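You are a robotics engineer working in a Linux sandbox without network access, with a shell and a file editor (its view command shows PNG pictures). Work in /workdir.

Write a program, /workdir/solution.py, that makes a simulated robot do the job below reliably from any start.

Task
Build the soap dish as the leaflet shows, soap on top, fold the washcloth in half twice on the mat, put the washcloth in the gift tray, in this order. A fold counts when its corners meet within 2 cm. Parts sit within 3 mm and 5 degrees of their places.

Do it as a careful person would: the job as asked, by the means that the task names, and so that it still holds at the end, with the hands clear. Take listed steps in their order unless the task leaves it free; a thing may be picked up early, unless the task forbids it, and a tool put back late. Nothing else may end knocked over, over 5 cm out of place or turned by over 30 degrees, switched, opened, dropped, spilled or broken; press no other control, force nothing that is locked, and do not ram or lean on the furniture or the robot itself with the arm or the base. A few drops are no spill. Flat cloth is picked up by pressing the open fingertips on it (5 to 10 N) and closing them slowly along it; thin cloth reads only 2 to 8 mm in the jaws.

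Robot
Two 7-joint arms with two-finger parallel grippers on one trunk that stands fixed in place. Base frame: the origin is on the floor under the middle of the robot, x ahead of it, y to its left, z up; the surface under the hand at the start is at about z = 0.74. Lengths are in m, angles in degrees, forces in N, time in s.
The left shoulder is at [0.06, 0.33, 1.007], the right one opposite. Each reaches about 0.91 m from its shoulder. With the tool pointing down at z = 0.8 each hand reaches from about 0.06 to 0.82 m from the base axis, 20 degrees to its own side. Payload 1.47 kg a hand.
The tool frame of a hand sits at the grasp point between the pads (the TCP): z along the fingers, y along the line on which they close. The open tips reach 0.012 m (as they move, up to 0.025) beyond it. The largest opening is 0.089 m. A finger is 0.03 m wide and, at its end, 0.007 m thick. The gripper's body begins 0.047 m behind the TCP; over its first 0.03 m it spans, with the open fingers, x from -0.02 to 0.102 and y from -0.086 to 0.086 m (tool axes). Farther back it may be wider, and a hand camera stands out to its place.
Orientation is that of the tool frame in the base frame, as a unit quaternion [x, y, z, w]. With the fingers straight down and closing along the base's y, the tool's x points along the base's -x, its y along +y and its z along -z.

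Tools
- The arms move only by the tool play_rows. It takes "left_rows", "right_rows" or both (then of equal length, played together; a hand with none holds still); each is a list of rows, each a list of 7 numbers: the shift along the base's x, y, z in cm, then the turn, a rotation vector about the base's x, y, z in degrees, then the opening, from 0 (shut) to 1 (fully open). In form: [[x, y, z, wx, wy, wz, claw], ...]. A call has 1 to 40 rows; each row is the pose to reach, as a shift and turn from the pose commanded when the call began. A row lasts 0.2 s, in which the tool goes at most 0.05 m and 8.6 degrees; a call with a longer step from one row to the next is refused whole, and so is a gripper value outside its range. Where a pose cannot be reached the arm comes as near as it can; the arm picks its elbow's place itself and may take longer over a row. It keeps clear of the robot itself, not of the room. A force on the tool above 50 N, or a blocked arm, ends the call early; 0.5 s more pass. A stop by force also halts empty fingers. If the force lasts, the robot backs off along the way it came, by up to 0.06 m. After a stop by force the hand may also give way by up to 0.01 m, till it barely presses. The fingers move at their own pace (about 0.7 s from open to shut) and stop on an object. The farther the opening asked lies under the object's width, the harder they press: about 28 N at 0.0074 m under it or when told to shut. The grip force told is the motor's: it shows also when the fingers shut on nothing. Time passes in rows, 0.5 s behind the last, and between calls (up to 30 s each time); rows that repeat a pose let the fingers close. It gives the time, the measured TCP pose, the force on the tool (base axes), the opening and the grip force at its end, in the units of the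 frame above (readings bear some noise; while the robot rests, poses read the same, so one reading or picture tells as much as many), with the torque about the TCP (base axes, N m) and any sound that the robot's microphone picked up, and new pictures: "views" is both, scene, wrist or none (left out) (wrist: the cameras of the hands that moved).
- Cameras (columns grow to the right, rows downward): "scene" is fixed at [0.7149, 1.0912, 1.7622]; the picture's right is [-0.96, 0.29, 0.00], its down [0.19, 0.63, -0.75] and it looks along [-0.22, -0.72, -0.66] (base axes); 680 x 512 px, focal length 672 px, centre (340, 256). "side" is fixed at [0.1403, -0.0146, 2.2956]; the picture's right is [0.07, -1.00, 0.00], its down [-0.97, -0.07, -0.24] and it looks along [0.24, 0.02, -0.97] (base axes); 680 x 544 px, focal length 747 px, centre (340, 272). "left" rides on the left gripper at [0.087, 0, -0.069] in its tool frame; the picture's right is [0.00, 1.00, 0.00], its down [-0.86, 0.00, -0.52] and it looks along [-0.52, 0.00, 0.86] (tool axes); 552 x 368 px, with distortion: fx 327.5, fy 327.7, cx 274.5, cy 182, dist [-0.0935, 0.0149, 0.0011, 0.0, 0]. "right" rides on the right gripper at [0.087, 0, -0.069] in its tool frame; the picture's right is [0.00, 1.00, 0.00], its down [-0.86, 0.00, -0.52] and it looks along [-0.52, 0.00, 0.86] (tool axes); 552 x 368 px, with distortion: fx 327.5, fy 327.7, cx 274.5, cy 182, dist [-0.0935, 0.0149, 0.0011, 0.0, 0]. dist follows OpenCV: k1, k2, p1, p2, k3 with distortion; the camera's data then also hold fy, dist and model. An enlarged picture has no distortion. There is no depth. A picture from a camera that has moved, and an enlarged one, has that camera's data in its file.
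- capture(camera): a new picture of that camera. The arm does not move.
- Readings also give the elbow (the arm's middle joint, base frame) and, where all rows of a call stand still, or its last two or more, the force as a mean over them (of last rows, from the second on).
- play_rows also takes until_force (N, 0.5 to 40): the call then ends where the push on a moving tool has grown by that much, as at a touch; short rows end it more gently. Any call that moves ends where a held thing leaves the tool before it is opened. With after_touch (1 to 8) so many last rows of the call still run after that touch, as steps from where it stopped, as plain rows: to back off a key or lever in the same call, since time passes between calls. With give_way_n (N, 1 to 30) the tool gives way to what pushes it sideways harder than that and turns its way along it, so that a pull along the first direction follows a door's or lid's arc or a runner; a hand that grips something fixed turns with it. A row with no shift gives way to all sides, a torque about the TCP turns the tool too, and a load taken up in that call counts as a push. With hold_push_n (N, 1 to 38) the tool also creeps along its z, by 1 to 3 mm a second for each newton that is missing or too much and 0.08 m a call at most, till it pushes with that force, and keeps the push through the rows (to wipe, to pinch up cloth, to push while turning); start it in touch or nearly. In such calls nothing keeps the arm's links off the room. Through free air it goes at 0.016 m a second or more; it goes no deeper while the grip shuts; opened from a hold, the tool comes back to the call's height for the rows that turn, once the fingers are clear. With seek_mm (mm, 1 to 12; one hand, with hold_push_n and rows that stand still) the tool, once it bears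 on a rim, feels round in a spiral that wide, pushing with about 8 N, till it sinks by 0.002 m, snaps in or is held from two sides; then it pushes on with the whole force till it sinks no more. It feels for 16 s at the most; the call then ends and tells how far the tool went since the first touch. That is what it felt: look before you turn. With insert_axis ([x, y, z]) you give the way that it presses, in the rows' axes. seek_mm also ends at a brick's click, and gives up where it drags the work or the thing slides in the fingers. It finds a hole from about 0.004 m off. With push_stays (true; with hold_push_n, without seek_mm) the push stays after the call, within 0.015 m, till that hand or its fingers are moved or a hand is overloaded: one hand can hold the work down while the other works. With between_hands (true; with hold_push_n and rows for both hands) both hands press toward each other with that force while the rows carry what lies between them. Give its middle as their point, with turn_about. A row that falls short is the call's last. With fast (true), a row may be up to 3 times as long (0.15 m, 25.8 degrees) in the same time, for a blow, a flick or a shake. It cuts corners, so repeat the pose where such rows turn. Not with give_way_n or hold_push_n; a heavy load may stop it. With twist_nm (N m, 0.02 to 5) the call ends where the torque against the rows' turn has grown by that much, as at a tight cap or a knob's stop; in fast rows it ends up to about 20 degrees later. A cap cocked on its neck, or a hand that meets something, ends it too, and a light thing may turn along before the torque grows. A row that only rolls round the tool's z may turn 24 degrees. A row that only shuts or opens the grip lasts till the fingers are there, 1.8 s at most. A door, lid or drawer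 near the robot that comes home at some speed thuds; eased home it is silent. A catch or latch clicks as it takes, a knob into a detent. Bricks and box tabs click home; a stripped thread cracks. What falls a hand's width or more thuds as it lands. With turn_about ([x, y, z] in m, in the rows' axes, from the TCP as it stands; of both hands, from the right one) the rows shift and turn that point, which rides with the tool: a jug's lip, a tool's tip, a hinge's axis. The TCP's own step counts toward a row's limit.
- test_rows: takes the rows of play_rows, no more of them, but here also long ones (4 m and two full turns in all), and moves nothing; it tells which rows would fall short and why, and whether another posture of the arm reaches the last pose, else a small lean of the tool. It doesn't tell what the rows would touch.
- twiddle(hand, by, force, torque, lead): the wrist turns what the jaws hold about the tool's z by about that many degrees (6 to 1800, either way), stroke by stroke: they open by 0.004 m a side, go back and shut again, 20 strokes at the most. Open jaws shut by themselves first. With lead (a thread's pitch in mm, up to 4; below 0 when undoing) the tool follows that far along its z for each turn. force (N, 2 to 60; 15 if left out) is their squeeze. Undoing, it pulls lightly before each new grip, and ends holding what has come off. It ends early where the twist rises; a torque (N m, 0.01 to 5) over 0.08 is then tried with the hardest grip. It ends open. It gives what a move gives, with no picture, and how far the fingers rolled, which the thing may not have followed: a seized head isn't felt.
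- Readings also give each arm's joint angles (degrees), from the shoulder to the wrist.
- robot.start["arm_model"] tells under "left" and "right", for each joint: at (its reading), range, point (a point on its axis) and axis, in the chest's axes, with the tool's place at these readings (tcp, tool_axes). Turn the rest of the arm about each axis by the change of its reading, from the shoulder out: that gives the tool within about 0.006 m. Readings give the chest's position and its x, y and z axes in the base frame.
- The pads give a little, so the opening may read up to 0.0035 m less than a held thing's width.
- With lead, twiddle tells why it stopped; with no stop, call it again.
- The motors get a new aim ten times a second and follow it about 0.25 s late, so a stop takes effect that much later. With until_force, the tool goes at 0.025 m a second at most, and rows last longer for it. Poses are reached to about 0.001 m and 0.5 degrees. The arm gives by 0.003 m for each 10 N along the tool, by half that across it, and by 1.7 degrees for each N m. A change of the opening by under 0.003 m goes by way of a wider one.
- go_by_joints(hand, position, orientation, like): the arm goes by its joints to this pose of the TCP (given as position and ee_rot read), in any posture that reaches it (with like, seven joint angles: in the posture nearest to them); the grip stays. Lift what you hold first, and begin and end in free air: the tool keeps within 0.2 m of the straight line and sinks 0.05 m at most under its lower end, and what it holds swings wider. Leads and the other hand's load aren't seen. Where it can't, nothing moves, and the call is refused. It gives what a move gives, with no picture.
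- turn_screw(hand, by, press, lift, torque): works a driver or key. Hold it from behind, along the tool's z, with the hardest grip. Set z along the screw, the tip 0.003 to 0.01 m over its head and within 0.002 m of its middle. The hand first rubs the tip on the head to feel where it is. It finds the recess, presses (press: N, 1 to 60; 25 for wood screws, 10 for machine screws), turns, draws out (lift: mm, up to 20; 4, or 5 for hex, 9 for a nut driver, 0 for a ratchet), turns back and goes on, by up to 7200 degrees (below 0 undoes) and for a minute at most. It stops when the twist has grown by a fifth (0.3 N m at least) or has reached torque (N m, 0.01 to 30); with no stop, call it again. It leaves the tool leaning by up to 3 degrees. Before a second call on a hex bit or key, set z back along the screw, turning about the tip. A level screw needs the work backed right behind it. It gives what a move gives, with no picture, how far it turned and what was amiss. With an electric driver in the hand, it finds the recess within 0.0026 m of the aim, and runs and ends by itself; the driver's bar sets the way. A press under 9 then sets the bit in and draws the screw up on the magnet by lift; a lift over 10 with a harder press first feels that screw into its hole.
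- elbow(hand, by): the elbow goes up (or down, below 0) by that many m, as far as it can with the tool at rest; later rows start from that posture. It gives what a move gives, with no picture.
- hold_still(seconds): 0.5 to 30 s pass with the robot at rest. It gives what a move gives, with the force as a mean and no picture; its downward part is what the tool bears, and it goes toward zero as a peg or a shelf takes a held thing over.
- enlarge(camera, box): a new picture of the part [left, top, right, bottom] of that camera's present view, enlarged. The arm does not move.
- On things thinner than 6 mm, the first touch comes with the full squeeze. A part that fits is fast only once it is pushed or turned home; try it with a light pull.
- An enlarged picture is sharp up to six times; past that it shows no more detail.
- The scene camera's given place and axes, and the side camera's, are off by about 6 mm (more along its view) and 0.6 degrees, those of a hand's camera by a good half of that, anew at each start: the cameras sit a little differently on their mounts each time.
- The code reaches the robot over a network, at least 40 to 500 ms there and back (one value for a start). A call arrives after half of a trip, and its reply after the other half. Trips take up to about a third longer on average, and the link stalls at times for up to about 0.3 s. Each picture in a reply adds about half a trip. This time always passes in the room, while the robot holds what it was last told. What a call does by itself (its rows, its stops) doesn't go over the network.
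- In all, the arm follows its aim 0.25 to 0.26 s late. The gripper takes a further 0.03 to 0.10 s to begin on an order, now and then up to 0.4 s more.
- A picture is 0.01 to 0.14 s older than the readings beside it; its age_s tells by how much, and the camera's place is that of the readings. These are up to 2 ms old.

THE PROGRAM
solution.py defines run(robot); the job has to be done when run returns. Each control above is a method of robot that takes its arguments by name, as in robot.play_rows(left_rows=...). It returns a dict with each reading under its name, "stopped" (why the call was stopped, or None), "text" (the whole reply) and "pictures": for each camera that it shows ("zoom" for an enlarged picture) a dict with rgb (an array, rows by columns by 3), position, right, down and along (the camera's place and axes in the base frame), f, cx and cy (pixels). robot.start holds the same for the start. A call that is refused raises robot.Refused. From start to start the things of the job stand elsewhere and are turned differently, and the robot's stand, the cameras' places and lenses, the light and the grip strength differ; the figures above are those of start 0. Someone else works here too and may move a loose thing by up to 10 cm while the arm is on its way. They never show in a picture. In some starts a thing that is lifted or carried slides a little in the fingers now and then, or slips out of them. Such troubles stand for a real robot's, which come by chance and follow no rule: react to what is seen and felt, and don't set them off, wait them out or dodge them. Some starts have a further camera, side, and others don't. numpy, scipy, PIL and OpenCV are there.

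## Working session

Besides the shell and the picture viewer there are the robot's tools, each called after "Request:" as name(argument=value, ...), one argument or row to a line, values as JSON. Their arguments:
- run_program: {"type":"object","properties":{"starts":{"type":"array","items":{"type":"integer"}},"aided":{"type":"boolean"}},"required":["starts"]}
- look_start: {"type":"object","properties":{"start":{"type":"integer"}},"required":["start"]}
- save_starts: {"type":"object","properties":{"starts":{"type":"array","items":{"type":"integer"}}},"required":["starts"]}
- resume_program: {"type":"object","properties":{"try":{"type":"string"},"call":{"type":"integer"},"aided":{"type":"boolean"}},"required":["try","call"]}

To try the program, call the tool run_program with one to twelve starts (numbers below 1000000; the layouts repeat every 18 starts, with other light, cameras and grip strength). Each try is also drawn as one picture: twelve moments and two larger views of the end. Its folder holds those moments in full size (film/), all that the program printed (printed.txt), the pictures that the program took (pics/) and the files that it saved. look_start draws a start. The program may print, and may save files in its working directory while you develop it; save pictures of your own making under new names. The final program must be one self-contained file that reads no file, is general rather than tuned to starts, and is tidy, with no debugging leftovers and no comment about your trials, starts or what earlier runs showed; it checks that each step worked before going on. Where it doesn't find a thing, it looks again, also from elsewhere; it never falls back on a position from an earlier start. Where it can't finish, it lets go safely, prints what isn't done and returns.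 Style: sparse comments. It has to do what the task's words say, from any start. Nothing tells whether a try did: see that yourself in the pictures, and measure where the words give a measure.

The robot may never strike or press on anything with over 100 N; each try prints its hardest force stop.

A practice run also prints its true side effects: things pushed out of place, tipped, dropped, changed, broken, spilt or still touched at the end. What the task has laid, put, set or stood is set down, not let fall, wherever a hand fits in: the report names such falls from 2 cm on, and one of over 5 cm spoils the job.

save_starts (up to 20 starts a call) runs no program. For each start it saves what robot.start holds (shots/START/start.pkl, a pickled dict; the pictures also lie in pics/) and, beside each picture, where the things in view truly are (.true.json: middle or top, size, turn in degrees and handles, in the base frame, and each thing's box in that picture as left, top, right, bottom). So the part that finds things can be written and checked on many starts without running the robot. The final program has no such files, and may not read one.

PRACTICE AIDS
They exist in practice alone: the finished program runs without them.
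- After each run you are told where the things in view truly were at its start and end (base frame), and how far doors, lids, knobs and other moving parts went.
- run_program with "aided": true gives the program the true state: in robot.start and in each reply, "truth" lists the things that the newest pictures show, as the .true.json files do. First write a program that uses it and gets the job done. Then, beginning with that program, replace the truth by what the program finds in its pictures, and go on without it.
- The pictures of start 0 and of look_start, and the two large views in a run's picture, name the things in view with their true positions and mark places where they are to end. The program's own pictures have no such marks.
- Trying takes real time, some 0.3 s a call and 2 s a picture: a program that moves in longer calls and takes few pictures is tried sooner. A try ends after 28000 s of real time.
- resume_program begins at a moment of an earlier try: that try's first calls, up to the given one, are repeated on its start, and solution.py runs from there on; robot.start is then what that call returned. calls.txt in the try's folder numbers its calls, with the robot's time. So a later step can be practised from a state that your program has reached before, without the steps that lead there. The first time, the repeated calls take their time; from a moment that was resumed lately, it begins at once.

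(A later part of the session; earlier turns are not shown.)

```bash
cd /workdir && cat src/55_cloth_grips.py src/58_unfold.py src/60_cloth.py
```

```text
# ---------------------------------------------------------------- taking hold of the washcloth

CLOTH = 0.298
PINCH_WIDTH = 0.04
HANG_Z = 1.06


def tip_pose(xy, z, yaw, lean=(0, 0), width=None):
    """The pose that puts the shut fingertips there."""
    pose = Pose(at(xy, z), yaw, tuple(lean), width)
    return pose.shifted(-0.025 * pose.axes[:, 2])


def astride(inner, out, span, slope, yaw, pitch):
    """The pose with one fingertip at inner and the other span farther out, slope degrees higher."""
    y = at(out * math.cos(math.radians(slope)), math.sin(math.radians(slope)))
    x = at(-heading(yaw), 0)
    z = np.cross(x, y) * -np.sign(np.cross(x, y)[2])
    rot = Rotation.from_matrix(np.array([x, np.cross(z, x), z]).T) * Rotation.from_euler("y", -pitch, degrees=True)
    tips = inner + y * span / 2 + UP * 0.011 * abs(math.sin(math.radians(pitch)))
    return replace(Pose.of(tips - rot.apply(UP) * tip_length(span), rot), width=span)


@dataclass
class Scoop:
    """One finger holds the cloth down at some depth from its edge; the other comes along the ground and turns the edge up.

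    Rise is the cloth's pressed thickness. With draw, the inner finger first takes the top layer back by so much.
    """
    edge: np.ndarray
    out: np.ndarray
    yaw: float
    depth: float
    rise: float
    push: float = 0.005
    last_slope: float = 15
    draw: float = 0.0
    pitch: float = 0.0

    def _pose(self, span, slope, undrawn=0.0):
        return astride(self.edge + at(self.out * (undrawn - self.depth), self.rise), self.out, span, slope, self.yaw, self.pitch)

    def _grounded(self, span):
        return -math.degrees(math.asin(self.rise / (span + 0.007)))

    @property
    def skim(self):
        wide = self.depth + 0.01
        drawing = [self._pose(wide, -3, undrawn) for undrawn in np.linspace(self.draw, 0, 6 if self.draw else 0)]
        return drawing + [self._pose(span, self._grounded(span)) for span in np.linspace(wide, self.depth - self.push, 6)]

    @property
    def roll(self):
        span = self.depth - self.push
        return [self._pose(span * max(1 - t, 0), np.interp(t, [0, 0.77], [self._grounded(span), self.last_slope]))
                for t in np.arange(1, 9) / 7]

    @property
    def extremes(self):
        return [self.skim[0], self.skim[-1], self.roll[-1]]

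    @property
    def lookout(self):
        return tip_pose(self.edge[:2] + 0.02 * heading(self.yaw), 0.85, self.yaw, heading(self.yaw) * self.pitch, 0.06)


class ClothHandler(DishBuilder):
    def __init__(self, robot):
        super().__init__(robot)
        self.cloth_at = None

    def look_at_cloth(self, z, height):
        places = [self.mat.point(0, y) for y in (0.3, 0, -0.3, 0.5)]
        target = places.pop(0) if self.cloth_at is None else self.cloth_at
        outline = None
        for _ in range(7):
            hand = "left" if target[1] > -0.15 else "right"
            outline = Outline.find(self.look(hand, target, height), target, 0.4, z, self.mat)
            if outline and outline.whole:
                break
            if outline:
                target, height = outline.centre, min(height + 0.05, 0.56)
            elif places:
                target, height = places.pop(0), 0.5
        if not outline:
            raise Failed("the washcloth is nowhere to be seen")
        self.cloth_at = outline.centre
        note("cloth", round(outline.area / CLOTH ** 2, 3), outline.box(), outline.box().size, outline.corners, cloth_truth())  # DEV
        return outline

    def corner_near(self, view, corner):
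        outline = Outline.find(view, corner.p, 0.09, corner.p[2], self.mat)
        found = outline and outline.nearest(corner.p, 0.025)
        note("corner", corner, found)  # DEV
        if not found:
            raise Failed("the washcloth is not where it was")
        return found

    def has_cloth(self, hand):
        return self.width[hand] < 0.001 < self.opening(hand)

    def draw(self, paths, **options):
        """Moves hands that hold the cloth."""
        reply = self.move_all(paths, **options)
        if not all(map(self.has_cloth, paths)):
            raise Failed("the washcloth slipped out of the fingers")
        if not all(self.arrived(hand, path[-1], 0.025) for hand, path in paths.items()):
            note("draw", reply["stopped"], [(self.pose(h), p[-1], self.last[h + "_joint angles"]) for h, p in paths.items()])  # DEV
            raise Failed("an arm was held up with the washcloth")
        return reply

    def clears_tray(self, pose):
        wide = 0.06 + 0.3 * pose.width
        body = [(x, y, -0.047) for x, y in itertools.product((-0.02, 0.02), np.linspace(-wide, wide, 7))] + [(0.06, 0, -0.047), (0.1, 0, -0.047)]
        tips = [(x, y * (pose.width / 2 + 0.008), 0.022) for x, y in itertools.product((-0.015, 0.015), (-1, 1))]
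        points = pose.p + np.array(body + tips) @ pose.axes.T
        top = np.where(self.dish.outside(points, SOAP) < 0.02, 0.803, np.where(self.tray.outside(points, TRAY) < 0.008, 0.777, 0))
        return (points[:, 2] > top).all()

    def able(self, hand, poses):
        return all(self.feasible(hand, pose) and self.clears_tray(pose) for pose in poses)

    def scoop_at(self, edge, out, yaw, depth, rise, **more):
        """Where the mat's edge would trip the outer finger, that one floats."""
        step = self.mat.outside(edge[:2], MAT) < -0.002 < self.mat.outside(edge[:2] + 0.018 * out, MAT)
        return Scoop(at(edge, self.floor_under(edge[:2])), out, yaw, depth, rise - 0.0015 * step, **more)

    def take_edges(self, scoops, above=0.02):
        tops = {hand: scoop.skim[0].raised(above) for hand, scoop in scoops.items()}
        self.move_all({hand: [top.raised(0.025), top, top] for hand, top in tops.items()}, step=0.025)
        for hand, top in tops.items():
            self.settle(hand, top, 0.0007, 2)
            self.lower(hand, self.aim[hand].raised(-above - 0.01), 5)
            note("edge touch", (self.aim[hand].p - scoops[hand].skim[0].p) * 1000, self.force(hand))  # DEV
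        for parts in ({hand: s.skim for hand, s in scoops.items()}, {hand: s.skim[-1:] + s.roll for hand, s in scoops.items()}):
            self.move_all({hand: [pose.raised(self.aim[hand].p[2] - part[0].p[2]) for pose in part[1:]] for hand, part in parts.items()},
                          turn=8, hold_push_n=6.5)
            note("scoop", [(self.opening(h), self.force(h)) for h in scoops])  # DEV
        if any(self.opening(hand) > 0.012 for hand in scoops):
            self.grip({hand: 0 for hand in scoops})
        if not all(map(self.has_cloth, scoops)):
            raise Failed("the fingers missed the washcloth's edge")

    def pinch_pose(self, hand, point, yaw):
        for turn, pitch in sorted(itertools.product((0, -15, 15, -30, 30), PITCHES), key=lambda q: abs(q[0]) + abs(q[1])):
            pose = grip_pose(Spot(at(point, self.floor_under(point[:2]) + 0.003), 0), yaw + turn, pitch, 0, PINCH_WIDTH)
            if self.feasible(hand, pose) and self.feasible(hand, pose.level(CRUISE)):
                return pose
        return None

    def pinch(self, poses):
        """Presses both fingertips on the cloth and shuts them along it, which takes the top layer alone."""
        self.move_all({hand: [pose.raised(0.05), pose.raised(0.025)] for hand, pose in poses.items()}, step=0.03)
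        for hand, pose in poses.items():
            self.lower(hand, pose.raised(-0.012), 5)
        self.move_all({hand: [replace(self.aim[hand], width=w) for w in np.linspace(PINCH_WIDTH, 0, 6)[1:]] for hand in poses}, hold_push_n=7)
        note("pinched", [(self.pose(h), self.opening(h)) for h in poses])  # DEV
        if not all(map(self.has_cloth, poses)):
            raise Failed("the fingers did not pinch up the washcloth")

    def corner_grip(self, hand, corner, side, layered):
        """How to take that corner with the camera to that side: a scoop, or a pinch where layers lie on each other."""
        if layered:
            return self.pinch_pose(hand, corner.point(-0.032), corner.yaw + 90 * side)
        for turn, pitch in sorted(itertools.product((0, -20, 20), PITCHES), key=lambda q: abs(q[0]) + abs(q[1])):
            scoop = self.scoop_at(corner.p, heading(corner.yaw + turn), corner.yaw + turn + 90 * side, 0.023, 0.004, last_slope=8, pitch=pitch)
            if self.able(hand, scoop.extremes + [scoop.lookout]):
                return scoop
        return None

    def take_corners(self, corners, sides, layered):
        grips = {hand: self.corner_grip(hand, corner, sides[hand], layered) for hand, corner in corners.items()}
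        reply = self.travel({hand: grip.raised(0.1) if layered else grip.lookout for hand, grip in grips.items()}, views="wrist")
        for hand, corner in corners.items():
            grips[hand] = self.corner_grip(hand, self.corner_near(self.view(hand, reply), corner), sides[hand], layered) or grips[hand]
        if layered:
            self.pinch(grips)
        else:
            self.take_edges(grips)

    def leave_corners(self, outs):
        """Lets the corners down and opens the fingers outward over them."""
        for hand in outs:
            self.lower(hand, self.aim[hand].raised(-0.02), 4)
        self.move_all({hand: [self.aim[hand].shifted(at(out * w / 2, 0.001 - w / 25), width=w) for w in (0.015, 0.03, 0.045)]
                       + [self.aim[hand].shifted(at(out * 0.024, 0.06), width=0.045)] for hand, out in outs.items()}, step=0.02)

    def abreast(self, place, along, z, half, turn=90):
        """Both hands' poses with the fingertips half to each side of the place's x axis, the cameras outside."""
        poses = {}
        for hand in HANDS:
            xy = place.point(along, SIDE[hand] * half)
            yaw = azimuth(hand, xy) + np.clip(place.yaw + 180 + SIDE[hand] * turn - azimuth(hand, xy), 24, 336)
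            poses[hand] = within_reach(hand, tip_pose(xy, z, yaw))
        return poses

    def draw_both(self, *stations, **options):
        return self.draw({hand: [station[hand] for station in stations] for hand in HANDS}, **options)
# ---------------------------------------------------------------- opening the washcloth out

class ClothSpreader(ClothHandler):
    def __init__(self, robot):
        super().__init__(robot)
        self.tried = []

    def lane(self):
        """The y at which the open cloth lies nearest to the mat's middle, clear of the tray."""
        grid = np.array(list(itertools.product(np.linspace(-0.22, 0.14, 10), np.linspace(-0.15, 0.15, 7))))
        return next(y for y in np.arange(max(self.mat.p[1], -0.14), 1, 0.01)
                    if self.tray.outside(grid + [self.mat.p[0], y], TRAY).min() > 0.03)

    def promise(self, corner):
        return corner.score - 0.2 * sum(dist(corner.p, p) < 0.02 for p in self.tried)

    def trail(self, hand, goal, way, lead_in):
        """Draws the held cloth along that way to the goal, by these points and heights, and leaves it there."""
        start = self.aim[hand]
        yaw = min((azimuth(hand, goal) + np.clip((bearing(way) + side - azimuth(hand, goal)) % 360, 30, 330) for side in (90, -90)),
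                  key=lambda yaw: abs(wrap(yaw - start.yaw)))
        points = lead_in + [(goal - 0.02 * way, 0.78), (goal, 0.758)]
        yaws = [start.yaw] + [yaw] * (len(points) - 1)
        self.draw({hand: [start.raised(0.04)] + [within_reach(hand, tip_pose(*point, yaw), most=70) for point, yaw in zip(points, yaws)]}, step=0.03)
        out = perp(heading(yaw))
        self.leave_corners({hand: out * np.sign(out @ way)})
        self.cloth_at = goal - 0.15 * way

    def dangle(self, hand):
        """Lets the held cloth hang free and trails it along the table."""
        way, now = np.array([0.0, -SIDE[hand]]), self.aim[hand]
        goal = np.array([min(self.mat.p[0] - 0.08, 0.6), self.lane() - 0.06 if hand == "left" else min(self.lane() + 0.22, 0.25)])
        self.trail(hand, goal, way, [(now.p, max(now.p[2], 1.0)), (goal - 0.36 * way, 1.16), (goal - 0.33 * way, 1.1)])

    def drag_corner(self, outline, layered):
        """Draws a corner out of the heap, to where both hands reach the cloth."""
        goal = np.array([self.mat.p[0] - 0.08, self.lane() - 0.06])
        ways = [(self.promise(corner) - dist(corner.p, SHOULDER[hand]) + (corner.p[:2] - outline.centre) @ unit(goal - outline.centre)
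                 - abs((corner.yaw + 90 * side - azimuth(hand, corner.p)) % 360 - 180) / 2000, hand, corner, side)
                for corner in outline.corners for hand in HANDS for side in (1, -1)]
        for _, hand, corner, side in sorted(ways, key=lambda way: -way[0]):
            if 40 < (corner.yaw + 90 * side - azimuth(hand, corner.p)) % 360 < 320 and self.corner_grip(hand, corner, side, layered):
                break
        else:
            raise Failed("the washcloth is out of reach")
        self.tried.append(corner.p)
        self.take_corners({hand: corner}, {hand: side}, layered)
        if layered or hand == "right" or outline.centre[1] - goal[1] < 0.2:
            self.dangle(hand)
        else:
            middle = np.maximum(corner.point(0.04)[:2], [self.mat.p[0] - 0.15, -1])
            self.trail(hand, goal, unit(goal - middle), [(middle, 0.82)])

    def best_pair(self, outline, layered):
        """Two corners that seem to share an edge, one for each hand, and the side on which each camera rides."""
        pairs = []
        for left, right in itertools.permutations(outline.corners, 2):
            line = left.p[:2] - right.p[:2]
            side = int(np.sign(perp(line) @ (left.p[:2] - outline.centre)))
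            edge = len(outline.between(*(left, right)[::side])) * 0.001
            merit = (self.promise(left) + self.promise(right) - 6 * (edge - np.linalg.norm(line)) - 4 * abs(edge - CLOTH)
                     + 0.2 * side + 0.5 * (unit(line)[1] - 1))
            if merit > 1.3 and 0.19 < np.linalg.norm(line) < CLOTH + 0.025 and line[1] > 0.05:
                pairs.append((merit, {"left": left, "right": right}, {hand: SIDE[hand] * side for hand in HANDS}))
        for merit, corners, sides in sorted(pairs, key=lambda pair: -pair[0]):
            if all(self.corner_grip(hand, corners[hand], sides[hand], layered) for hand in HANDS):
                note("pair", merit, corners, sides)  # DEV
                return corners, sides
        return None

    def spread_out(self, corners, sides, layered):
        """Hangs the cloth from two corners, pulls that edge straight and draws the cloth over the table's near edge."""
        self.tried += [corner.p for corner in corners.values()]
        self.take_corners(corners, sides, layered)
        edge = Spot(np.array([self.mat.p[0] - 0.22, self.lane(), TABLE_Z]), 0)
        half = dist(*(self.pose(hand).p for hand in HANDS)) / 2 - 0.01
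        self.draw_both({hand: self.aim[hand].raised(0.08) for hand in HANDS}, self.abreast(edge, 0.05, HANG_Z, half),
                       *[self.abreast(edge, -0.05, HANG_Z, half)] * 2, step=0.035)
        for _ in range(3):
            wide = self.abreast(edge, -0.05, HANG_Z, CLOTH / 2)
            reply = self.move_all({hand: [wide[hand]] for hand in HANDS}, step=0.002, until_force=2.5)
            half = dist(*(self.pose(hand).p for hand in HANDS)) / 2
            note("taut", half, [self.force(h) for h in HANDS], [self.opening(h) for h in HANDS])  # DEV
            if not reply["stopped"] or self.force("right")[1] - self.force("left")[1] > 2:
                break
        if not all(map(self.has_cloth, HANDS)):
            raise Failed("the washcloth slipped out of the fingers")
        half, end = half - 0.002, CLOTH + 0.035
        self.draw_both(self.abreast(edge, -0.05, 0.86, half), self.abreast(edge, 0.05, 0.81, half),
                       self.abreast(edge, end - 0.04, 0.785, half, 120), self.abreast(edge, end, 0.758, half, 135), step=0.025)
        self.leave_corners({hand: heading(self.aim[hand].yaw + 90 * SIDE[hand]) for hand in HANDS})
        self.cloth_at, self.tried = edge.point(end - CLOTH / 2), []

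    def open_further(self, outline):
        filled = outline.area / np.prod(outline.box().size)
        layered = outline.area < 0.6 * CLOTH ** 2 and filled > 0.85 or self.tray.outside(outline.centre, TRAY) < 0
        pair = self.best_pair(outline, layered)
        if pair:
            self.spread_out(*pair, layered)
        else:
            self.drag_corner(outline, layered)

    def free_hands(self):
        """Lays down what hangs from a hand and takes both hands up, open."""
        holding = [hand for hand in HANDS if self.has_cloth(hand) and self.aim[hand].p[2] > 0.83][:1]
        for hand in HANDS:
            if hand not in holding:
                self.move(hand, *[self.aim[hand].raised(0.003, width=max(self.width[hand], 0.03))] * 2)
                self.move(hand, self.aim[hand].level(max(self.aim[hand].p[2], CRUISE)), step=0.02)
        for hand in holding:
            self.travel_all({other(hand): self.parking(other(hand))})
            self.dangle(hand)
# ---------------------------------------------------------------- folding the washcloth

MAX_CLOTH_STEPS = 24
# For no, one and two folds: the outline's height, the camera's, and the bounds of the sides along and across the first fold's way.
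SHAPES = ((0.745, 0.5, (0.276, 0.315), (0.276, 0.315)),
          (0.749, 0.42, (0.136, 0.162), (0.28, 0.318)),
          (0.756, 0.32, (0.134, 0.168), (0.132, 0.178)))


class ClothFolder(ClothSpreader):
    def __init__(self, robot):
        super().__init__(robot)
        self.folds = 0
        self.fold_yaw = 0
        self.fold_side = 1
        self.misses = 0

    def corners_of(self, outline):
        """Near left, near right, far right and far left, as seen toward the first fold, if the cloth has its due shape."""
        box = outline.box()
        turn = wrap(box.yaw - self.fold_yaw, 90)
        size = box.size if abs(wrap(box.yaw - self.fold_yaw - turn, 180)) < 45 else box.size[::-1]
        box = replace(box, yaw=self.fold_yaw + turn)
        corners = [outline.nearest(box.point(*xy), 0.04) for xy in np.roll(rectangle(size), -1, 0)]
        if not all(corners):
            return None
        sides = [dist(corners[i - 1].p, corners[i].p) for i in range(4)]
        note("sides", self.folds, np.round(sides, 3), outline.area / np.prod(size))  # DEV
        if not all(low < side < high for side, (low, high) in zip(sides, SHAPES[self.folds][2:] * 2)) or outline.area < 0.85 * np.prod(size):
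            return None
        self.fold_yaw = box.yaw
        return corners

    def flip(self, corner, goal, side):
        """How to take the two layers near that corner, carry them over to the goal and leave them there."""
        way, length = unit((goal - corner)[:2]), dist(goal, corner)
        start = corner[:2] - side * (0.037, 0.03, 0.044)[self.misses % 3] * perp(way)
        yaw, end = bearing(way) + 90 * side, length - 0.018

        def pose(u, height, width=0.0):
            return tip_pose(start + way * u, 0.754 + height, yaw, way * np.interp(u, [0.03, 0.08, 0.2], [0, 10, -35]), width)

        arc = [pose(u, min(0.8 * math.sqrt(u * (length - u)), 0.9 * (end - u) + 0.012)) for u in np.linspace(0.03, end, 14)]
        away = [pose(end + u, up, width) for u, up, width in ((0.008, 0.014, 0.012), (0.018, 0.015, 0.016), (0.043, 0.024, 0.016), (0.048, 0.07, 0.016))]
        return self.scoop_at(start, -way, yaw, 0.023, 0.007, draw=0.01), arc, away

    def flipping_hand(self, corner, goal, side):
        scoop, arc, away = self.flip(corner, goal, side)
        poses = scoop.extremes + arc[1::2] + away[2:]
        return min((hand for hand in HANDS if self.able(hand, poses)), key=lambda hand: max(stretch(hand, p) for p in poses), default=None)

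    def stack_scoops(self, corner, yaw, side):
        """The right hand's ways to take all four layers beside that corner."""
        out = heading(yaw + 180)
        edge = corner[:2] + side * (0.02, 0.016, 0.024)[self.misses % 3] * perp(out)
        scoops = [self.scoop_at(edge, out, yaw + turn, 0.033, 0.0135, push=0.011, last_slope=-10) for turn in (-90 * side, 90 * side)]
        return [scoop for scoop in scoops if self.able("right", scoop.extremes)]

    def folding_place(self):
        """Where the once folded cloth is to lie, its x pointing to the fold, and to which side it is then folded."""
        cells = np.array(list(itertools.product(np.linspace(-1, 1, 7) * CLOTH / 4, np.linspace(-1, 1, 14) * CLOTH / 2, [0])))
        ways = []
        for yaw, x, y in itertools.product((0, -15, 15, -30, 30), np.arange(-0.13, 0.09, 0.01), np.arange(-0.02, 0.35, 0.01)):
            place = Spot(self.mat.point(x, y), yaw)
            points = place.p + cells @ place.frame[1].T
            swept = np.r_[points, points - at(0.05 * heading(yaw), 0)]
            if self.tray.outside(swept, TRAY).min() > 0.015 and on_table(self.mat, points, 0.01).all():
                off = ramp(self.mat.outside(points, MAT), -0.025, 0.012)
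                ways += [(off.mean() + 2 * off[side * cells[:, 1] > 0].mean() + abs(yaw) / 600 + 0.2 * math.hypot(x + 0.06, y)
                          - 0.002 * side, place, side) for side in (1, -1)]
        for cost, place, side in sorted(ways, key=lambda way: way[0]):
            hands = self.abreast(place, CLOTH / 4, 0.75, CLOTH / 2 - 0.02)
            start, goal = (place.point(0.006 - CLOTH / 4, end * (CLOTH / 2 + 0.004)) for end in (-side, side))
            if (all(pose and not any(pose.lean) for pose in hands.values()) and self.flipping_hand(start, goal, side)
                    and self.stack_scoops(goal, place.yaw, side)):
                note("place", place, side, cost)  # DEV
                return place, side
        raise Failed("there is no room to fold the washcloth")

    def first_fold(self, square):
        """Lifts the cloth by the middles of its side edges and lays the two hanging halves down together."""
        place, self.fold_side = self.folding_place()
        ends = {"left": (square[0], square[3]), "right": (square[1], square[2])}

        def poses():
            found = {}
            for hand, (near, far) in ends.items():
                along = unit(far.p - near.p)[:2]
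                middle = (near.p + far.p)[:2] / 2 - SIDE[hand] * 0.02 * perp(along) - 0.002 * along
                found[hand] = self.pinch_pose(hand, middle, bearing(along) - 90 * SIDE[hand])
            if not all(found.values()):
                raise OutOfPlace("the washcloth's edges are out of reach")
            return found

        reply = self.travel({hand: pose.raised(0.16) for hand, pose in poses().items()}, views="wrist")
        for hand in HANDS:
            view = self.view(hand, reply)
            ends[hand] = [self.corner_near(view, corner) for corner in ends[hand]]
        self.pinch(poses())
        self.folds, self.fold_yaw, self.cloth_at = 1, place.yaw, place.p
        half, end = dist(*(self.pose(hand).p for hand in HANDS)) / 2, CLOTH / 4 - 0.005
        self.draw_both({hand: self.aim[hand].level(0.916) for hand in HANDS}, *[self.abreast(place, end - 0.2, 0.891, half)] * 3, step=0.02)
        self.draw_both(*(self.abreast(place, end - back, z, half) for back, z in ((0.12, 0.849), (0.01, 0.755), (0, 0.75))), step=0.015)
        self.grip({hand: 0.03 for hand in HANDS})
        self.move_all({hand: [self.aim[hand].raised(0.06)] for hand in HANDS})

    def second_fold(self, corners):
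        """Turns one end over onto the other; a short drag on the layer below takes up the inner layer's slack."""
        side = self.fold_side
        goal, corner = corners[:2][::side]
        middle = np.mean([c.p for c in corners], 0)[:2] + unit(goal.p - corner.p)[:2] * CLOTH / 4
        hand = self.flipping_hand(corner.p, goal.p, side)
        if not hand or self.mat.outside(middle, MAT) > max(self.mat.outside(self.folding_place()[0].point(0, side * CLOTH / 4), MAT), -0.08) + 0.03:
            raise OutOfPlace("the washcloth lies badly for the second fold")
        corner = self.corner_near(self.look_from(hand, self.flip(corner.p, goal.p, side)[0].lookout), corner)
        scoop, arc, away = self.flip(corner.p, goal.p, side)
        self.take_edges({hand: scoop}, 0.012)
        if not 0.0035 < self.opening(hand) < 0.0072:
            raise Failed("the fingers did not take both layers flat")
        self.folds, self.cloth_at = 2, middle
        self.draw({hand: arc[:9]}, step=0.025)
        self.draw({hand: arc[9:]}, step=0.02)
        self.lower(hand, self.aim[hand].raised(-0.02), 3, 0.003)
        self.move(hand, self.aim[hand].shifted(at(-0.008 * scoop.out, 0)), step=0.003, hold_push_n=3, insert_axis=[0, 0, -1])
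        self.move(hand, *away, step=0.012)

    def laying(self, scoop):
        """The way into the big compartment, along one of its diagonals; gives the poses and where the held edge then faces."""
        ways = []
        for out in (heading(self.tray.yaw + 90 * k) for k in range(4)):
            aside, yaw = -self.fold_side * perp(out), scoop.yaw + bearing(out) - bearing(scoop.out)
            end, along = self.tray.point(BIG_BAY)[:2] + 0.052 * out + 0.062 * aside, unit(out + 0.85 * aside)
            path = [within_reach("right", tip_pose(end + along * u, z, yaw, -out * lean))
                    for u, z, lean in ((-0.2, 0.99, 10), (-0.19, 0.935, 10), (-0.14, 0.875, 10), (-0.02, 0.778, 0), (0, 0.762, 0))]
            if all(pose and self.feasible("right", pose) for pose in path):
                turn = abs(wrist_turn("right", path[0]) - wrist_turn("right", scoop.skim[0]))
                ways.append((turn / 30 + sum(np.linalg.norm(pose.lean) for pose in path) / 5, path, out))
        return min(ways, key=lambda way: way[0], default=None)

    def lay_in_tray(self, corners):
        hand, corner = "right", corners[self.fold_side < 0]
        self.locate_tray()

        def plan():
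            plans = [(self.laying(scoop), scoop) for scoop in self.stack_scoops(corner.p, self.fold_yaw, self.fold_side)]
            if not any(way for way, _ in plans):
                raise OutOfPlace("the folded washcloth is out of reach")
            return next((scoop, *way[1:]) for way, scoop in plans if way)

        corner = self.corner_near(self.look_from(hand, within_reach(hand, plan()[0].lookout)), corner)
        scoop, path, out = plan()
        self.take_edges({hand: scoop}, 0.025)
        if not 0.0078 < self.opening(hand) < 0.012:
            raise Failed("the fingers did not take all four layers flat")
        hold, inward = scoop.edge[:2] - scoop.out * scoop.depth, unit(self.cloth_at[:2] - corner.p[:2])
        self.draw({hand: [within_reach(hand, tip_pose(hold + inward * u, z, scoop.yaw, -10 * scoop.out))
                          for u, z in ((0.005, 0.79), (0.04, 0.86), (0.07, 0.95), (0.07, 0.99))]}, step=0.025)
        self.fold_yaw, self.cloth_at = bearing(-out), self.tray.point(BIG_BAY)
        self.draw({hand: path[:1] * 3}, step=0.03)
        self.draw({hand: path[1:]}, step=0.015)
        self.move(hand, *[path[-1].shifted(at(out * u, up), width=width) for u, up, width
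                          in ((0.006, 0, 0.02), (0.014, 0.004, 0.03), (0.03, 0.018, 0.03), (0.04, 0.07, 0.03))], step=0.012)

    def cloth_step(self):
        """Does the next thing that the cloth needs; tells whether it is finished."""
        outline = self.look_at_cloth(*SHAPES[self.folds][:2])
        corners = self.corners_of(outline)
        dev_state(self, corners)  # DEV
        in_tray = corners and all(Spot(self.tray.point(BIG_BAY), self.tray.yaw).outside(c.p, (0.2, 0.2)) < 0.006 for c in corners)
        try:
            if not corners:
                raise OutOfPlace("the washcloth does not have its due shape")
            if self.folds == 0:
                self.first_fold(corners)
            elif self.folds == 1:
                self.second_fold(corners)
            elif not in_tray:
                self.lay_in_tray(corners)
            else:
                return True
        except OutOfPlace as why:
            note("REOPEN", self.folds, why)  # DEV
            self.folds = self.fold_yaw = 0
            self.open_further(outline)
        return False

    def fold_cloth(self):
        for _ in range(MAX_CLOTH_STEPS):
            try:
                if self.cloth_step():
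                    return
                self.misses = 0
            except Failed as trouble:
                note("TROUBLE", trouble)  # DEV
                self.misses += 1
                self.free_hands()
        raise Failed("the washcloth does not come out right")
```

```bash
cd /workdir && cat src/35_outline.py src/40_workplace.py exp/dev.py exp/c1.py build.py
```

```text
# ---------------------------------------------------------------- the cloth's outline

def resampled(line, spacing=0.001):
    closed = np.r_[line, line[:1]]
    length = np.r_[0, np.cumsum(np.linalg.norm(np.diff(closed, axis=0), axis=1))]
    return np.stack([np.interp(np.arange(0, length[-1], spacing), length, closed[:, i]) for i in range(2)], -1)


def smoothed(line, sigma):
    return ndimage.gaussian_filter1d(line, sigma, axis=0, mode="wrap")


def fit_line(points):
    """Its middle, its direction from first to last, and the points' scatter about it."""
    middle = points.mean(0)
    _, spread, axes = np.linalg.svd(points - middle, full_matrices=False)
    return middle, axes[0] * np.sign(axes[0] @ (points[-1] - points[0])), spread[1] / math.sqrt(len(points))


class Outline:
    """The edge of the cloth in a view, taken to lie at height z: points a millimetre apart, anticlockwise."""

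    def __init__(self, view, line, z):
        self.z = z
        self.points = resampled(smoothed(resampled(line), 1.5))
        self._snap(view)
        around = self.points[:, None] + 0.004 * np.array([heading(a) for a in range(0, 360, 60)])
        self.in_view = view.sees(np.insert(around, 2, z, axis=-1)).all(1)
        self.whole = self.in_view.all()
        moments = cv2.moments(np.float32(self.points))
        self.area = moments["m00"]
        self.centre = np.array([moments["m10"], moments["m01"]]) / self.area
        self.corners = self._corners()

    @staticmethod
    def find(view, centre, half, z, mat):
        plan = Plan(view, centre, half, z)
        mask = np.uint8((plan.green > 0.5) & (plan.points[..., 0] > mat.p[0] - 0.24))
        lines = cv2.findContours(cv2.morphologyEx(mask, cv2.MORPH_OPEN, disc(1)), cv2.RETR_EXTERNAL, cv2.CHAIN_APPROX_NONE)[0]
        line = max(lines, key=cv2.contourArea, default=None)
        if line is None or cv2.contourArea(line) < 600:
            return None
        return Outline(view, plan.xy(line[::int(np.sign(cv2.contourArea(line, True))), 0]), z)

    def _snap(self, view):
        """Moves the points onto the steepest change of colour."""
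        line = smoothed(self.points, 2)
        along = np.roll(line, -1, 0) - np.roll(line, 1, 0)
        out = along[:, ::-1] * [1, -1] / np.linalg.norm(along, axis=1, keepdims=True)
        pixel = np.linalg.norm(view.origin - at(line.mean(0), self.z)) / view.k[0, 0]
        steps = np.linspace(-3.5, 3.5, 29) * pixel
        probe = np.insert(self.points[:, None] + out[:, None] * steps[:, None], 2, self.z, axis=-1)
        colours = smoothed(view.sample(np.float32(view.rgb), view.project(probe)), 1.5)
        slope = np.linalg.norm(colours[:, 4:] - colours[:, :-4], axis=-1) ** 4 + 1e-6
        self.points = resampled(self.points + out * smoothed(slope @ steps[2:-2] / slope.sum(1), 1.5)[:, None])

    def _corners(self):
        """Spots that head outward; the score is high where two straight edges meet sharply at a right angle."""
        n = len(self.points)
        before, after = self.points - np.roll(self.points, 12, 0), np.roll(self.points, -12, 0) - self.points
        bend = np.degrees(np.arctan2(before[:, 0] * after[:, 1] - before[:, 1] * after[:, 0], (before * after).sum(1)))
        corners = []
        for i in np.flatnonzero((bend == ndimage.maximum_filter1d(bend, 25, mode="wrap")) & (bend > 32)):
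            if not self.in_view[np.arange(i - 14, i + 15) % n].all():
                continue
            (p, u, rough_p), (q, v, rough_q) = (fit_line(self.points[(i + np.arange(*span)) % n]) for span in ((-22, -3), (4, 23)))
            angle = abs(wrap(bearing(v) - bearing(u)))
            apex = p + u * np.linalg.lstsq(np.c_[u, -v], q - p, rcond=None)[0][0]
            blunt = dist(apex, self.points[i])
            score = (np.interp(angle, [30, 75, 110, 160], [0.1, 1, 1, 0.5]) * np.interp(blunt, [0.002, 0.006], [1, 0.35])
                     * np.interp(rough_p + rough_q, [0.0004, 0.0016], [1, 0.5]))
            corners.append(Spot(at(apex if blunt < 0.004 else self.points[i], self.z), bearing(u - v), float(score)))
        return corners

    def nearest(self, xy, within):
        near = [c for c in self.corners if dist(c.p, xy) < within]
        return min(near, key=lambda c: dist(c.p, xy) - within * c.score, default=None)

    def between(self, a, b):
        """The points from one corner on to the other."""
        i, j = (np.linalg.norm(self.points - c.p[:2], axis=1).argmin() for c in (a, b))
        return np.roll(self.points, -i, 0)[:(j - i) % len(self.points) + 1]

    def box(self):
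        """The smallest rectangle round it; its x lies along the shorter side."""
        centre, size, yaw = cv2.minAreaRect(np.float32(self.points * 1000))
        return Spot(at(np.array(centre) / 1000, self.z), wrap(yaw + 90 * (size[0] > size[1]), 180), size=tuple(sorted(np.array(size) / 1000)))
# ---------------------------------------------------------------- getting about and looking

CRUISE = 0.86
GRIPPER = np.array([[0.115, 0.03, -0.05], [0.115, -0.03, -0.05], [-0.02, 0.09, -0.047], [-0.02, -0.09, -0.047], [0, 0, 0.025]])


def other(hand):
    return HANDS[hand == "left"]


class Workplace(Arms):
    def __init__(self, robot):
        super().__init__(robot)
        self.mount = {h: np.zeros(6) for h in HANDS}
        self.cast = {}
        self.mat = self.tray = None

    def view(self, hand, reply=None):
        picture = (reply or self.call("capture", camera=hand))["pictures"][hand]
        if hand not in self.cast:
            self.cast[hand] = cast_of(picture["rgb"])
        return View(picture, self.mount[hand], self.cast[hand], self.opening(hand))

    def has_room(self, pose):
        """Whether the hand keeps clear of the leaflet behind the mat and the shelf by the table's right corner."""
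        x, y, z = (pose.p + GRIPPER @ pose.axes.T - self.mat.p).T
        leaflet = (x > 0.185 + 0.5 * z) & (np.abs(y) < 0.35) & (z < 0.29)
        return not (leaflet | (x < -0.24) & (y < -0.54)).any()

    def feasible(self, hand, pose):
        return (stretch(hand, pose) < 0.636 and 22 < wrist_turn(hand, pose) < 338
                and SIDE[hand] * pose.p[1] > -0.3 and self.has_room(pose))

    def parking(self, hand):
        aside = max(0.36, 0.42 + SIDE[hand] * self.mat.p[1])
        return Pose(np.array([0.38, SIDE[hand] * aside, 1.0]), 180 + SIDE[hand] * 10, width=MAX_OPEN)

    def travel(self, goals, **options):
        """Takes empty hands over everything on the table to these poses; an idle hand makes room."""
        for hand in HANDS:
            if hand not in goals and not self.arrived(hand, self.parking(hand), 0.03):
                self.travel_all({hand: self.parking(hand)})
        return self.travel_all(goals, **options)

    def travel_all(self, goals, **options):
        for attempt in range(3):
            paths = {}
            for hand, goal in goals.items():
                self.raise_elbow(hand)
                now = self.aim[hand]
                floor = CRUISE if dist(now.p, goal.p) > 0.03 or abs(wrap(now.yaw - goal.yaw)) > 20 else 0
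                paths[hand] = [now.level(max(now.p[2], floor), width=None), goal.level(max(goal.p[2], floor)), goal, goal]
            reply = self.move_all(paths, step=0.07, turn=20, fast=True, **options)
            short = [hand for hand, goal in goals.items() if not self.arrived(hand, goal, 0.03 if goal.p[2] > 0.9 else 0.009)]
            if not short:
                return reply
            note("short", short, reply["stopped"], [(self.pose(h), goals[h], self.last[h + "_joint angles"]) for h in short])  # DEV
            if reply["stopped"] and "left the tool" not in reply["stopped"]:
                self.move_all({hand: path[:1] for hand, path in paths.items()})
                break
            if attempt:
                for hand in short:
                    self.change_posture(hand, goals[hand])
        raise Failed(f"the {short[0]} arm does not get to {np.round(goals[short[0]].p, 2)}")

    def change_posture(self, hand, goal):
        self.move(hand, self.aim[hand].level(max(self.aim[hand].p[2], 0.93)))
        goal = goal.level(max(goal.p[2], 0.93))
        try:
            self.call("go_by_joints", hand=hand, position=goal.p.tolist(), orientation=goal.rot.as_quat().tolist(),
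                      like=[0, 10, 0, 110, 0, 55, SIDE[hand] * (wrist_turn(hand, goal) - 180)])
        except self.robot.Refused:
            return
        self.aim[hand] = self.pose(hand)

    def look_from(self, hand, pose):
        return self.view(hand, self.travel({hand: pose}, views="wrist"))

    def look(self, hand, target, height, turn=180, aside=(0, 0)):
        for lift in np.arange(0, 0.3, 0.04):
            pose = viewing_pose(hand, at(target, TABLE_Z), height + lift, turn, aside)
            if self.has_room(pose):
                break
        return self.look_from(hand, replace(pose, width=MAX_OPEN))

    def locate_mat(self):
        views = {h: [] for h in HANDS}
        for x, y, height in ((0.62, 0.22, 0.52), (0.7, 0.3, 0.56), (0.52, 0.3, 0.56)):
            poses = {h: viewing_pose(h, np.array([x, SIDE[h] * (y + 0.04), TABLE_Z]), height) for h in HANDS}
            reply = self.travel({h: replace(pose, width=MAX_OPEN) for h, pose in poses.items()}, views="wrist")
            for hand in HANDS:
                views[hand].append(self.view(hand, reply))
            self.mat = find_mat(views["left"] + views["right"])
            if self.mat:
                return views
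        raise Failed("the mat is nowhere to be seen")

    def locate_tray(self, views=()):
        """Finds the tray roughly, then from above its middle."""
        guess = find_tray(views, self.mat) if views else self.tray
        for offset in ((0, -0.3), (0.05, -0.1), (-0.05, -0.38), (0.1, -0.35), (0, 0.1)):
            for _ in range(2):
                target = guess.p if guess else self.mat.point(*offset)
                guess = find_tray([self.look("right", target, 0.42)], self.mat)
                note("tray", guess)  # DEV
                if not guess:
                    break
                if guess.score > 0.5 and dist(guess.p, target) < 0.07:
                    self.tray = guess
                    return
            guess = None
        raise Failed("the gift tray is nowhere to be seen")

    def round_views(self, hand, spot, z):
        """Pictures with the tool over the spot, a quarter turn apart."""
        poses = [within_reach(hand, Pose(at(spot.p, z), spot.yaw + 90 * k, width=MAX_OPEN)) for k in range(4)]
        poses = sorted((p for p in poses if p and self.feasible(hand, p)), key=lambda p: wrist_turn(hand, p))
        return [self.look_from(hand, pose) for pose in poses]

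    def calibrate(self, hand, views, shape, guess, height, span):
        """Finds how the camera sits on its mount, from views of one known shape."""
        singles = [fit_spot([v], shape, search_edges(v, shape, guess, span, np.arange(-6, 7, 1.5), np.linspace(-1, 1, 5) * height),
                            height / 2 + 1e-5)[0] for v in views]
        note("singles", singles)  # DEV
        good = [(v, s) for v, s in zip(views, singles) if s.score > 0.45]
        if len(good) < 2:
            return None
        views, singles = zip(*good)
        spot, mount = fit_spot(views, shape, replace(singles[0], p=at(singles[0].p, guess.p[2])), height / 8 + 1e-5,
                               with_mount=True, firsts=[s.frame for s in singles], reaches=(1.5, 1.5, 1.5))
        note("calibrated", hand, spot, np.round(mount * 1000, 1))  # DEV
        if spot.score < 0.4:
            return None
        self.mount[hand] = mount
        return spot

    def calibrate_left(self, views):
        for along, across in ((-0.175, 0.175), (0.1, 0.175)):
            views = views + self.round_views("left", Spot(self.mat.point(along, across), self.mat.yaw), 0.88)
            mat = self.calibrate("left", views, MAT_RIM, self.mat, 0, 0.018)
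            if mat:
                self.mat = mat
                return
        raise Failed("the left camera does not make out the mat's edges")

    def lower(self, hand, goal, force=6, step=0.004):
        """Goes there slowly; tells whether it touched something on the way."""
        for _ in range(4):
            start, rest = self.pose(hand).p, self.force(hand)
            reply = self.move(hand, goal, step=step, until_force=force)
            if not reply["stopped"]:
                return False
            if ("force" not in reply["stopped"] or np.linalg.norm(self.force(hand) - rest) > 0.45 * force
                    or np.linalg.norm(self.pose(hand).p - start) < 0.0007):
                break
        return True
import time, pickle
T0=time.time(); _log=open('log.txt','a'); JOB=[None]; TRUTH={}
def _f(x):
    if isinstance(x,Spot): return f"<{x.p[0]*1000:.1f},{x.p[1]*1000:.1f},{x.p[2]*1000:.1f} y{x.yaw:.1f} s{x.score:.2f}>"
    if isinstance(x,Pose): return f"P<{x.p[0]*1000:.1f},{x.p[1]*1000:.1f},{x.p[2]*1000:.1f} y{x.yaw:.1f} l{x.lean[0]:.1f},{x.lean[1]:.1f}>"
    if isinstance(x,(list,tuple)): return '['+' '.join(map(_f,x))+']'
    if isinstance(x,dict): return '{'+' '.join(f'{k}:{_f(v)}' for k,v in x.items())+'}'
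    if isinstance(x,np.ndarray): return _f(x.tolist())
    if isinstance(x,(float,np.floating)): return f'{x:.4g}'
    return str(x)
NC=[0]
def note(*a):
    j=JOB[0]
    _log.write(f"#{NC[0]} t{j.last['time_s'] if j else 0:.0f} "+' '.join(map(_f,a))+'\n'); _log.flush()
_call=Arms.call
def _dcall(self,name,**k):
    JOB[0]=self; r=_call(self,name,**k); NC[0]+=1
    if r.get('pictures'):
        pickle.dump({k:v for k,v in r.items() if k!='pictures'}|{'mount':dict(getattr(self,'mount',{})),'cast':dict(getattr(self,'cast',{}))},open(f'r{NC[0]:03d}.pkl','wb'))
        for t in r.get('truth',[]): TRUTH[t['name']]=t
    if r.get('stopped') and 'as much as was asked' not in r['stopped']: note('STOP',r['stopped'])
    if r.get('sound') or 'thud' in r['text'] or 'heard' in r['text']: note('SOUND',[l for l in r['text'].split('\n') if 'thud' in l or 'heard' in l or 'sound' in l])
    return r
Arms.call=_dcall
def save_state(j,name='state.pkl'):
    pickle.dump({k:(vars(v) if isinstance(v,Spot) else v) for k,v in vars(j).items() if k in('mount','cast','mat','tray','dish')},open(name,'wb'))
def load_state(j,name):
    for k,v in pickle.load(open(name,'rb')).items(): setattr(j,k,Spot(**v) if k in('mat','tray','dish') else v)
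import os
START=int(os.path.basename(os.getcwd()).split('start')[1]) if 'start' in os.path.basename(os.getcwd()) else 0
VARIANT=dict(side=1,inset=0.055,depth=0.021,draw=0.012,rise=0.012)
try: VARIANT.update(eval(open('/workdir/w/variants.txt').read()).get(START,{}))
except Exception: pass
def layers():
    c=np.array(TRUTH['washcloth']['own_corners']); return c
def cloth_truth():
    t=TRUTH.get('washcloth')
    if not t: return ''
    c=np.array(t['own_corners']); d=lambda i,j: int(round(1000*dist(c[i],c[j])))
    return f"\n   TRUE {np.round(c*1000).astype(int).tolist()} open {t['lies_open']} top {t['top_z']} d01 {d(0,1)} d23 {d(2,3)} d02 {d(0,2)} d13 {d(1,3)} d03 {d(0,3)} d12 {d(1,2)}"
ORDER=[]
def in_tool(j,hand):
    if not ORDER: return ''
    P=j.pose(hand); return np.round((layers()[ORDER]-P.p)@P.axes*1000).astype(int).tolist()
def order_layers(place,side):
    c=layers(); v=place.local(c)[:,1]*side; stay=sorted(np.argsort(v)[2:],key=lambda i:c[i,2]); go=sorted(np.argsort(v)[:2],key=lambda i:-c[i,2]); ORDER[:]=stay+go
def abcd(e,side):
    c=layers()[ORDER]; q=c[:,:2]-c[0,:2]
    return f"ABCD{ORDER and list(map(int,ORDER))} along {np.round(q@e*1000).astype(int).tolist()} across {np.round(q@perp(e)*1000*side).astype(int).tolist()} z {np.round(c[:,2]*1000-740).astype(int).tolist()} xy {max(dist(a,b) for a in c for b in c)*1000:.0f} top {TRUTH['washcloth']['top_z']}"
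def cloth_stage(j):
    note('VARIANT',VARIANT)
    sq=j.unfold(); note('FLAT')
    place,side=j.folding_place()
    j.first_fold(sq,place); o=j.look_at_cloth(0.749,0.42); order_layers(place,side); e=heading(place.yaw+90*side); note('FOLD1',abcd(e,side))
    j.second_fold(j.four_corners(o,place.yaw),side); o=j.look_at_cloth(0.756,0.32); note('FOLD2',abcd(e,side))
    j.lay_in_tray(j.four_corners(o,place.yaw),side); o=j.look_at_cloth(0.758,0.32); note('IN TRAY',abcd(heading(bearing(layers().mean(0)[:2]-o.centre)-45*side),side))
def guarded(f):
    try: f()
    except Failed as e: note('FAILED',e)
    except Exception:
        import traceback; note('CRASH',traceback.format_exc())
def run(robot):
    j=ClothFolder(robot)
    def f():
        j.build_dish(); note('DISH DONE'); save_state(j); cloth_stage(j)
    guarded(f)
import sys,glob
parts=[open(f).read().strip('\n') for f in sorted(glob.glob('/workdir/src/*.py'))]
final='--final' in sys.argv
parts+=[open(f).read().strip('\n') for f in sys.argv[1:] if f!='--final']
src='\n\n\n'.join(parts)+'\n'
if final: src=''.join(l for l in src.splitlines(True) if '# DEV' not in l)
compile(src,'solution.py','exec')
open('/workdir/solution.py','w').write(src)
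print(len(src.splitlines()),'lines')
```

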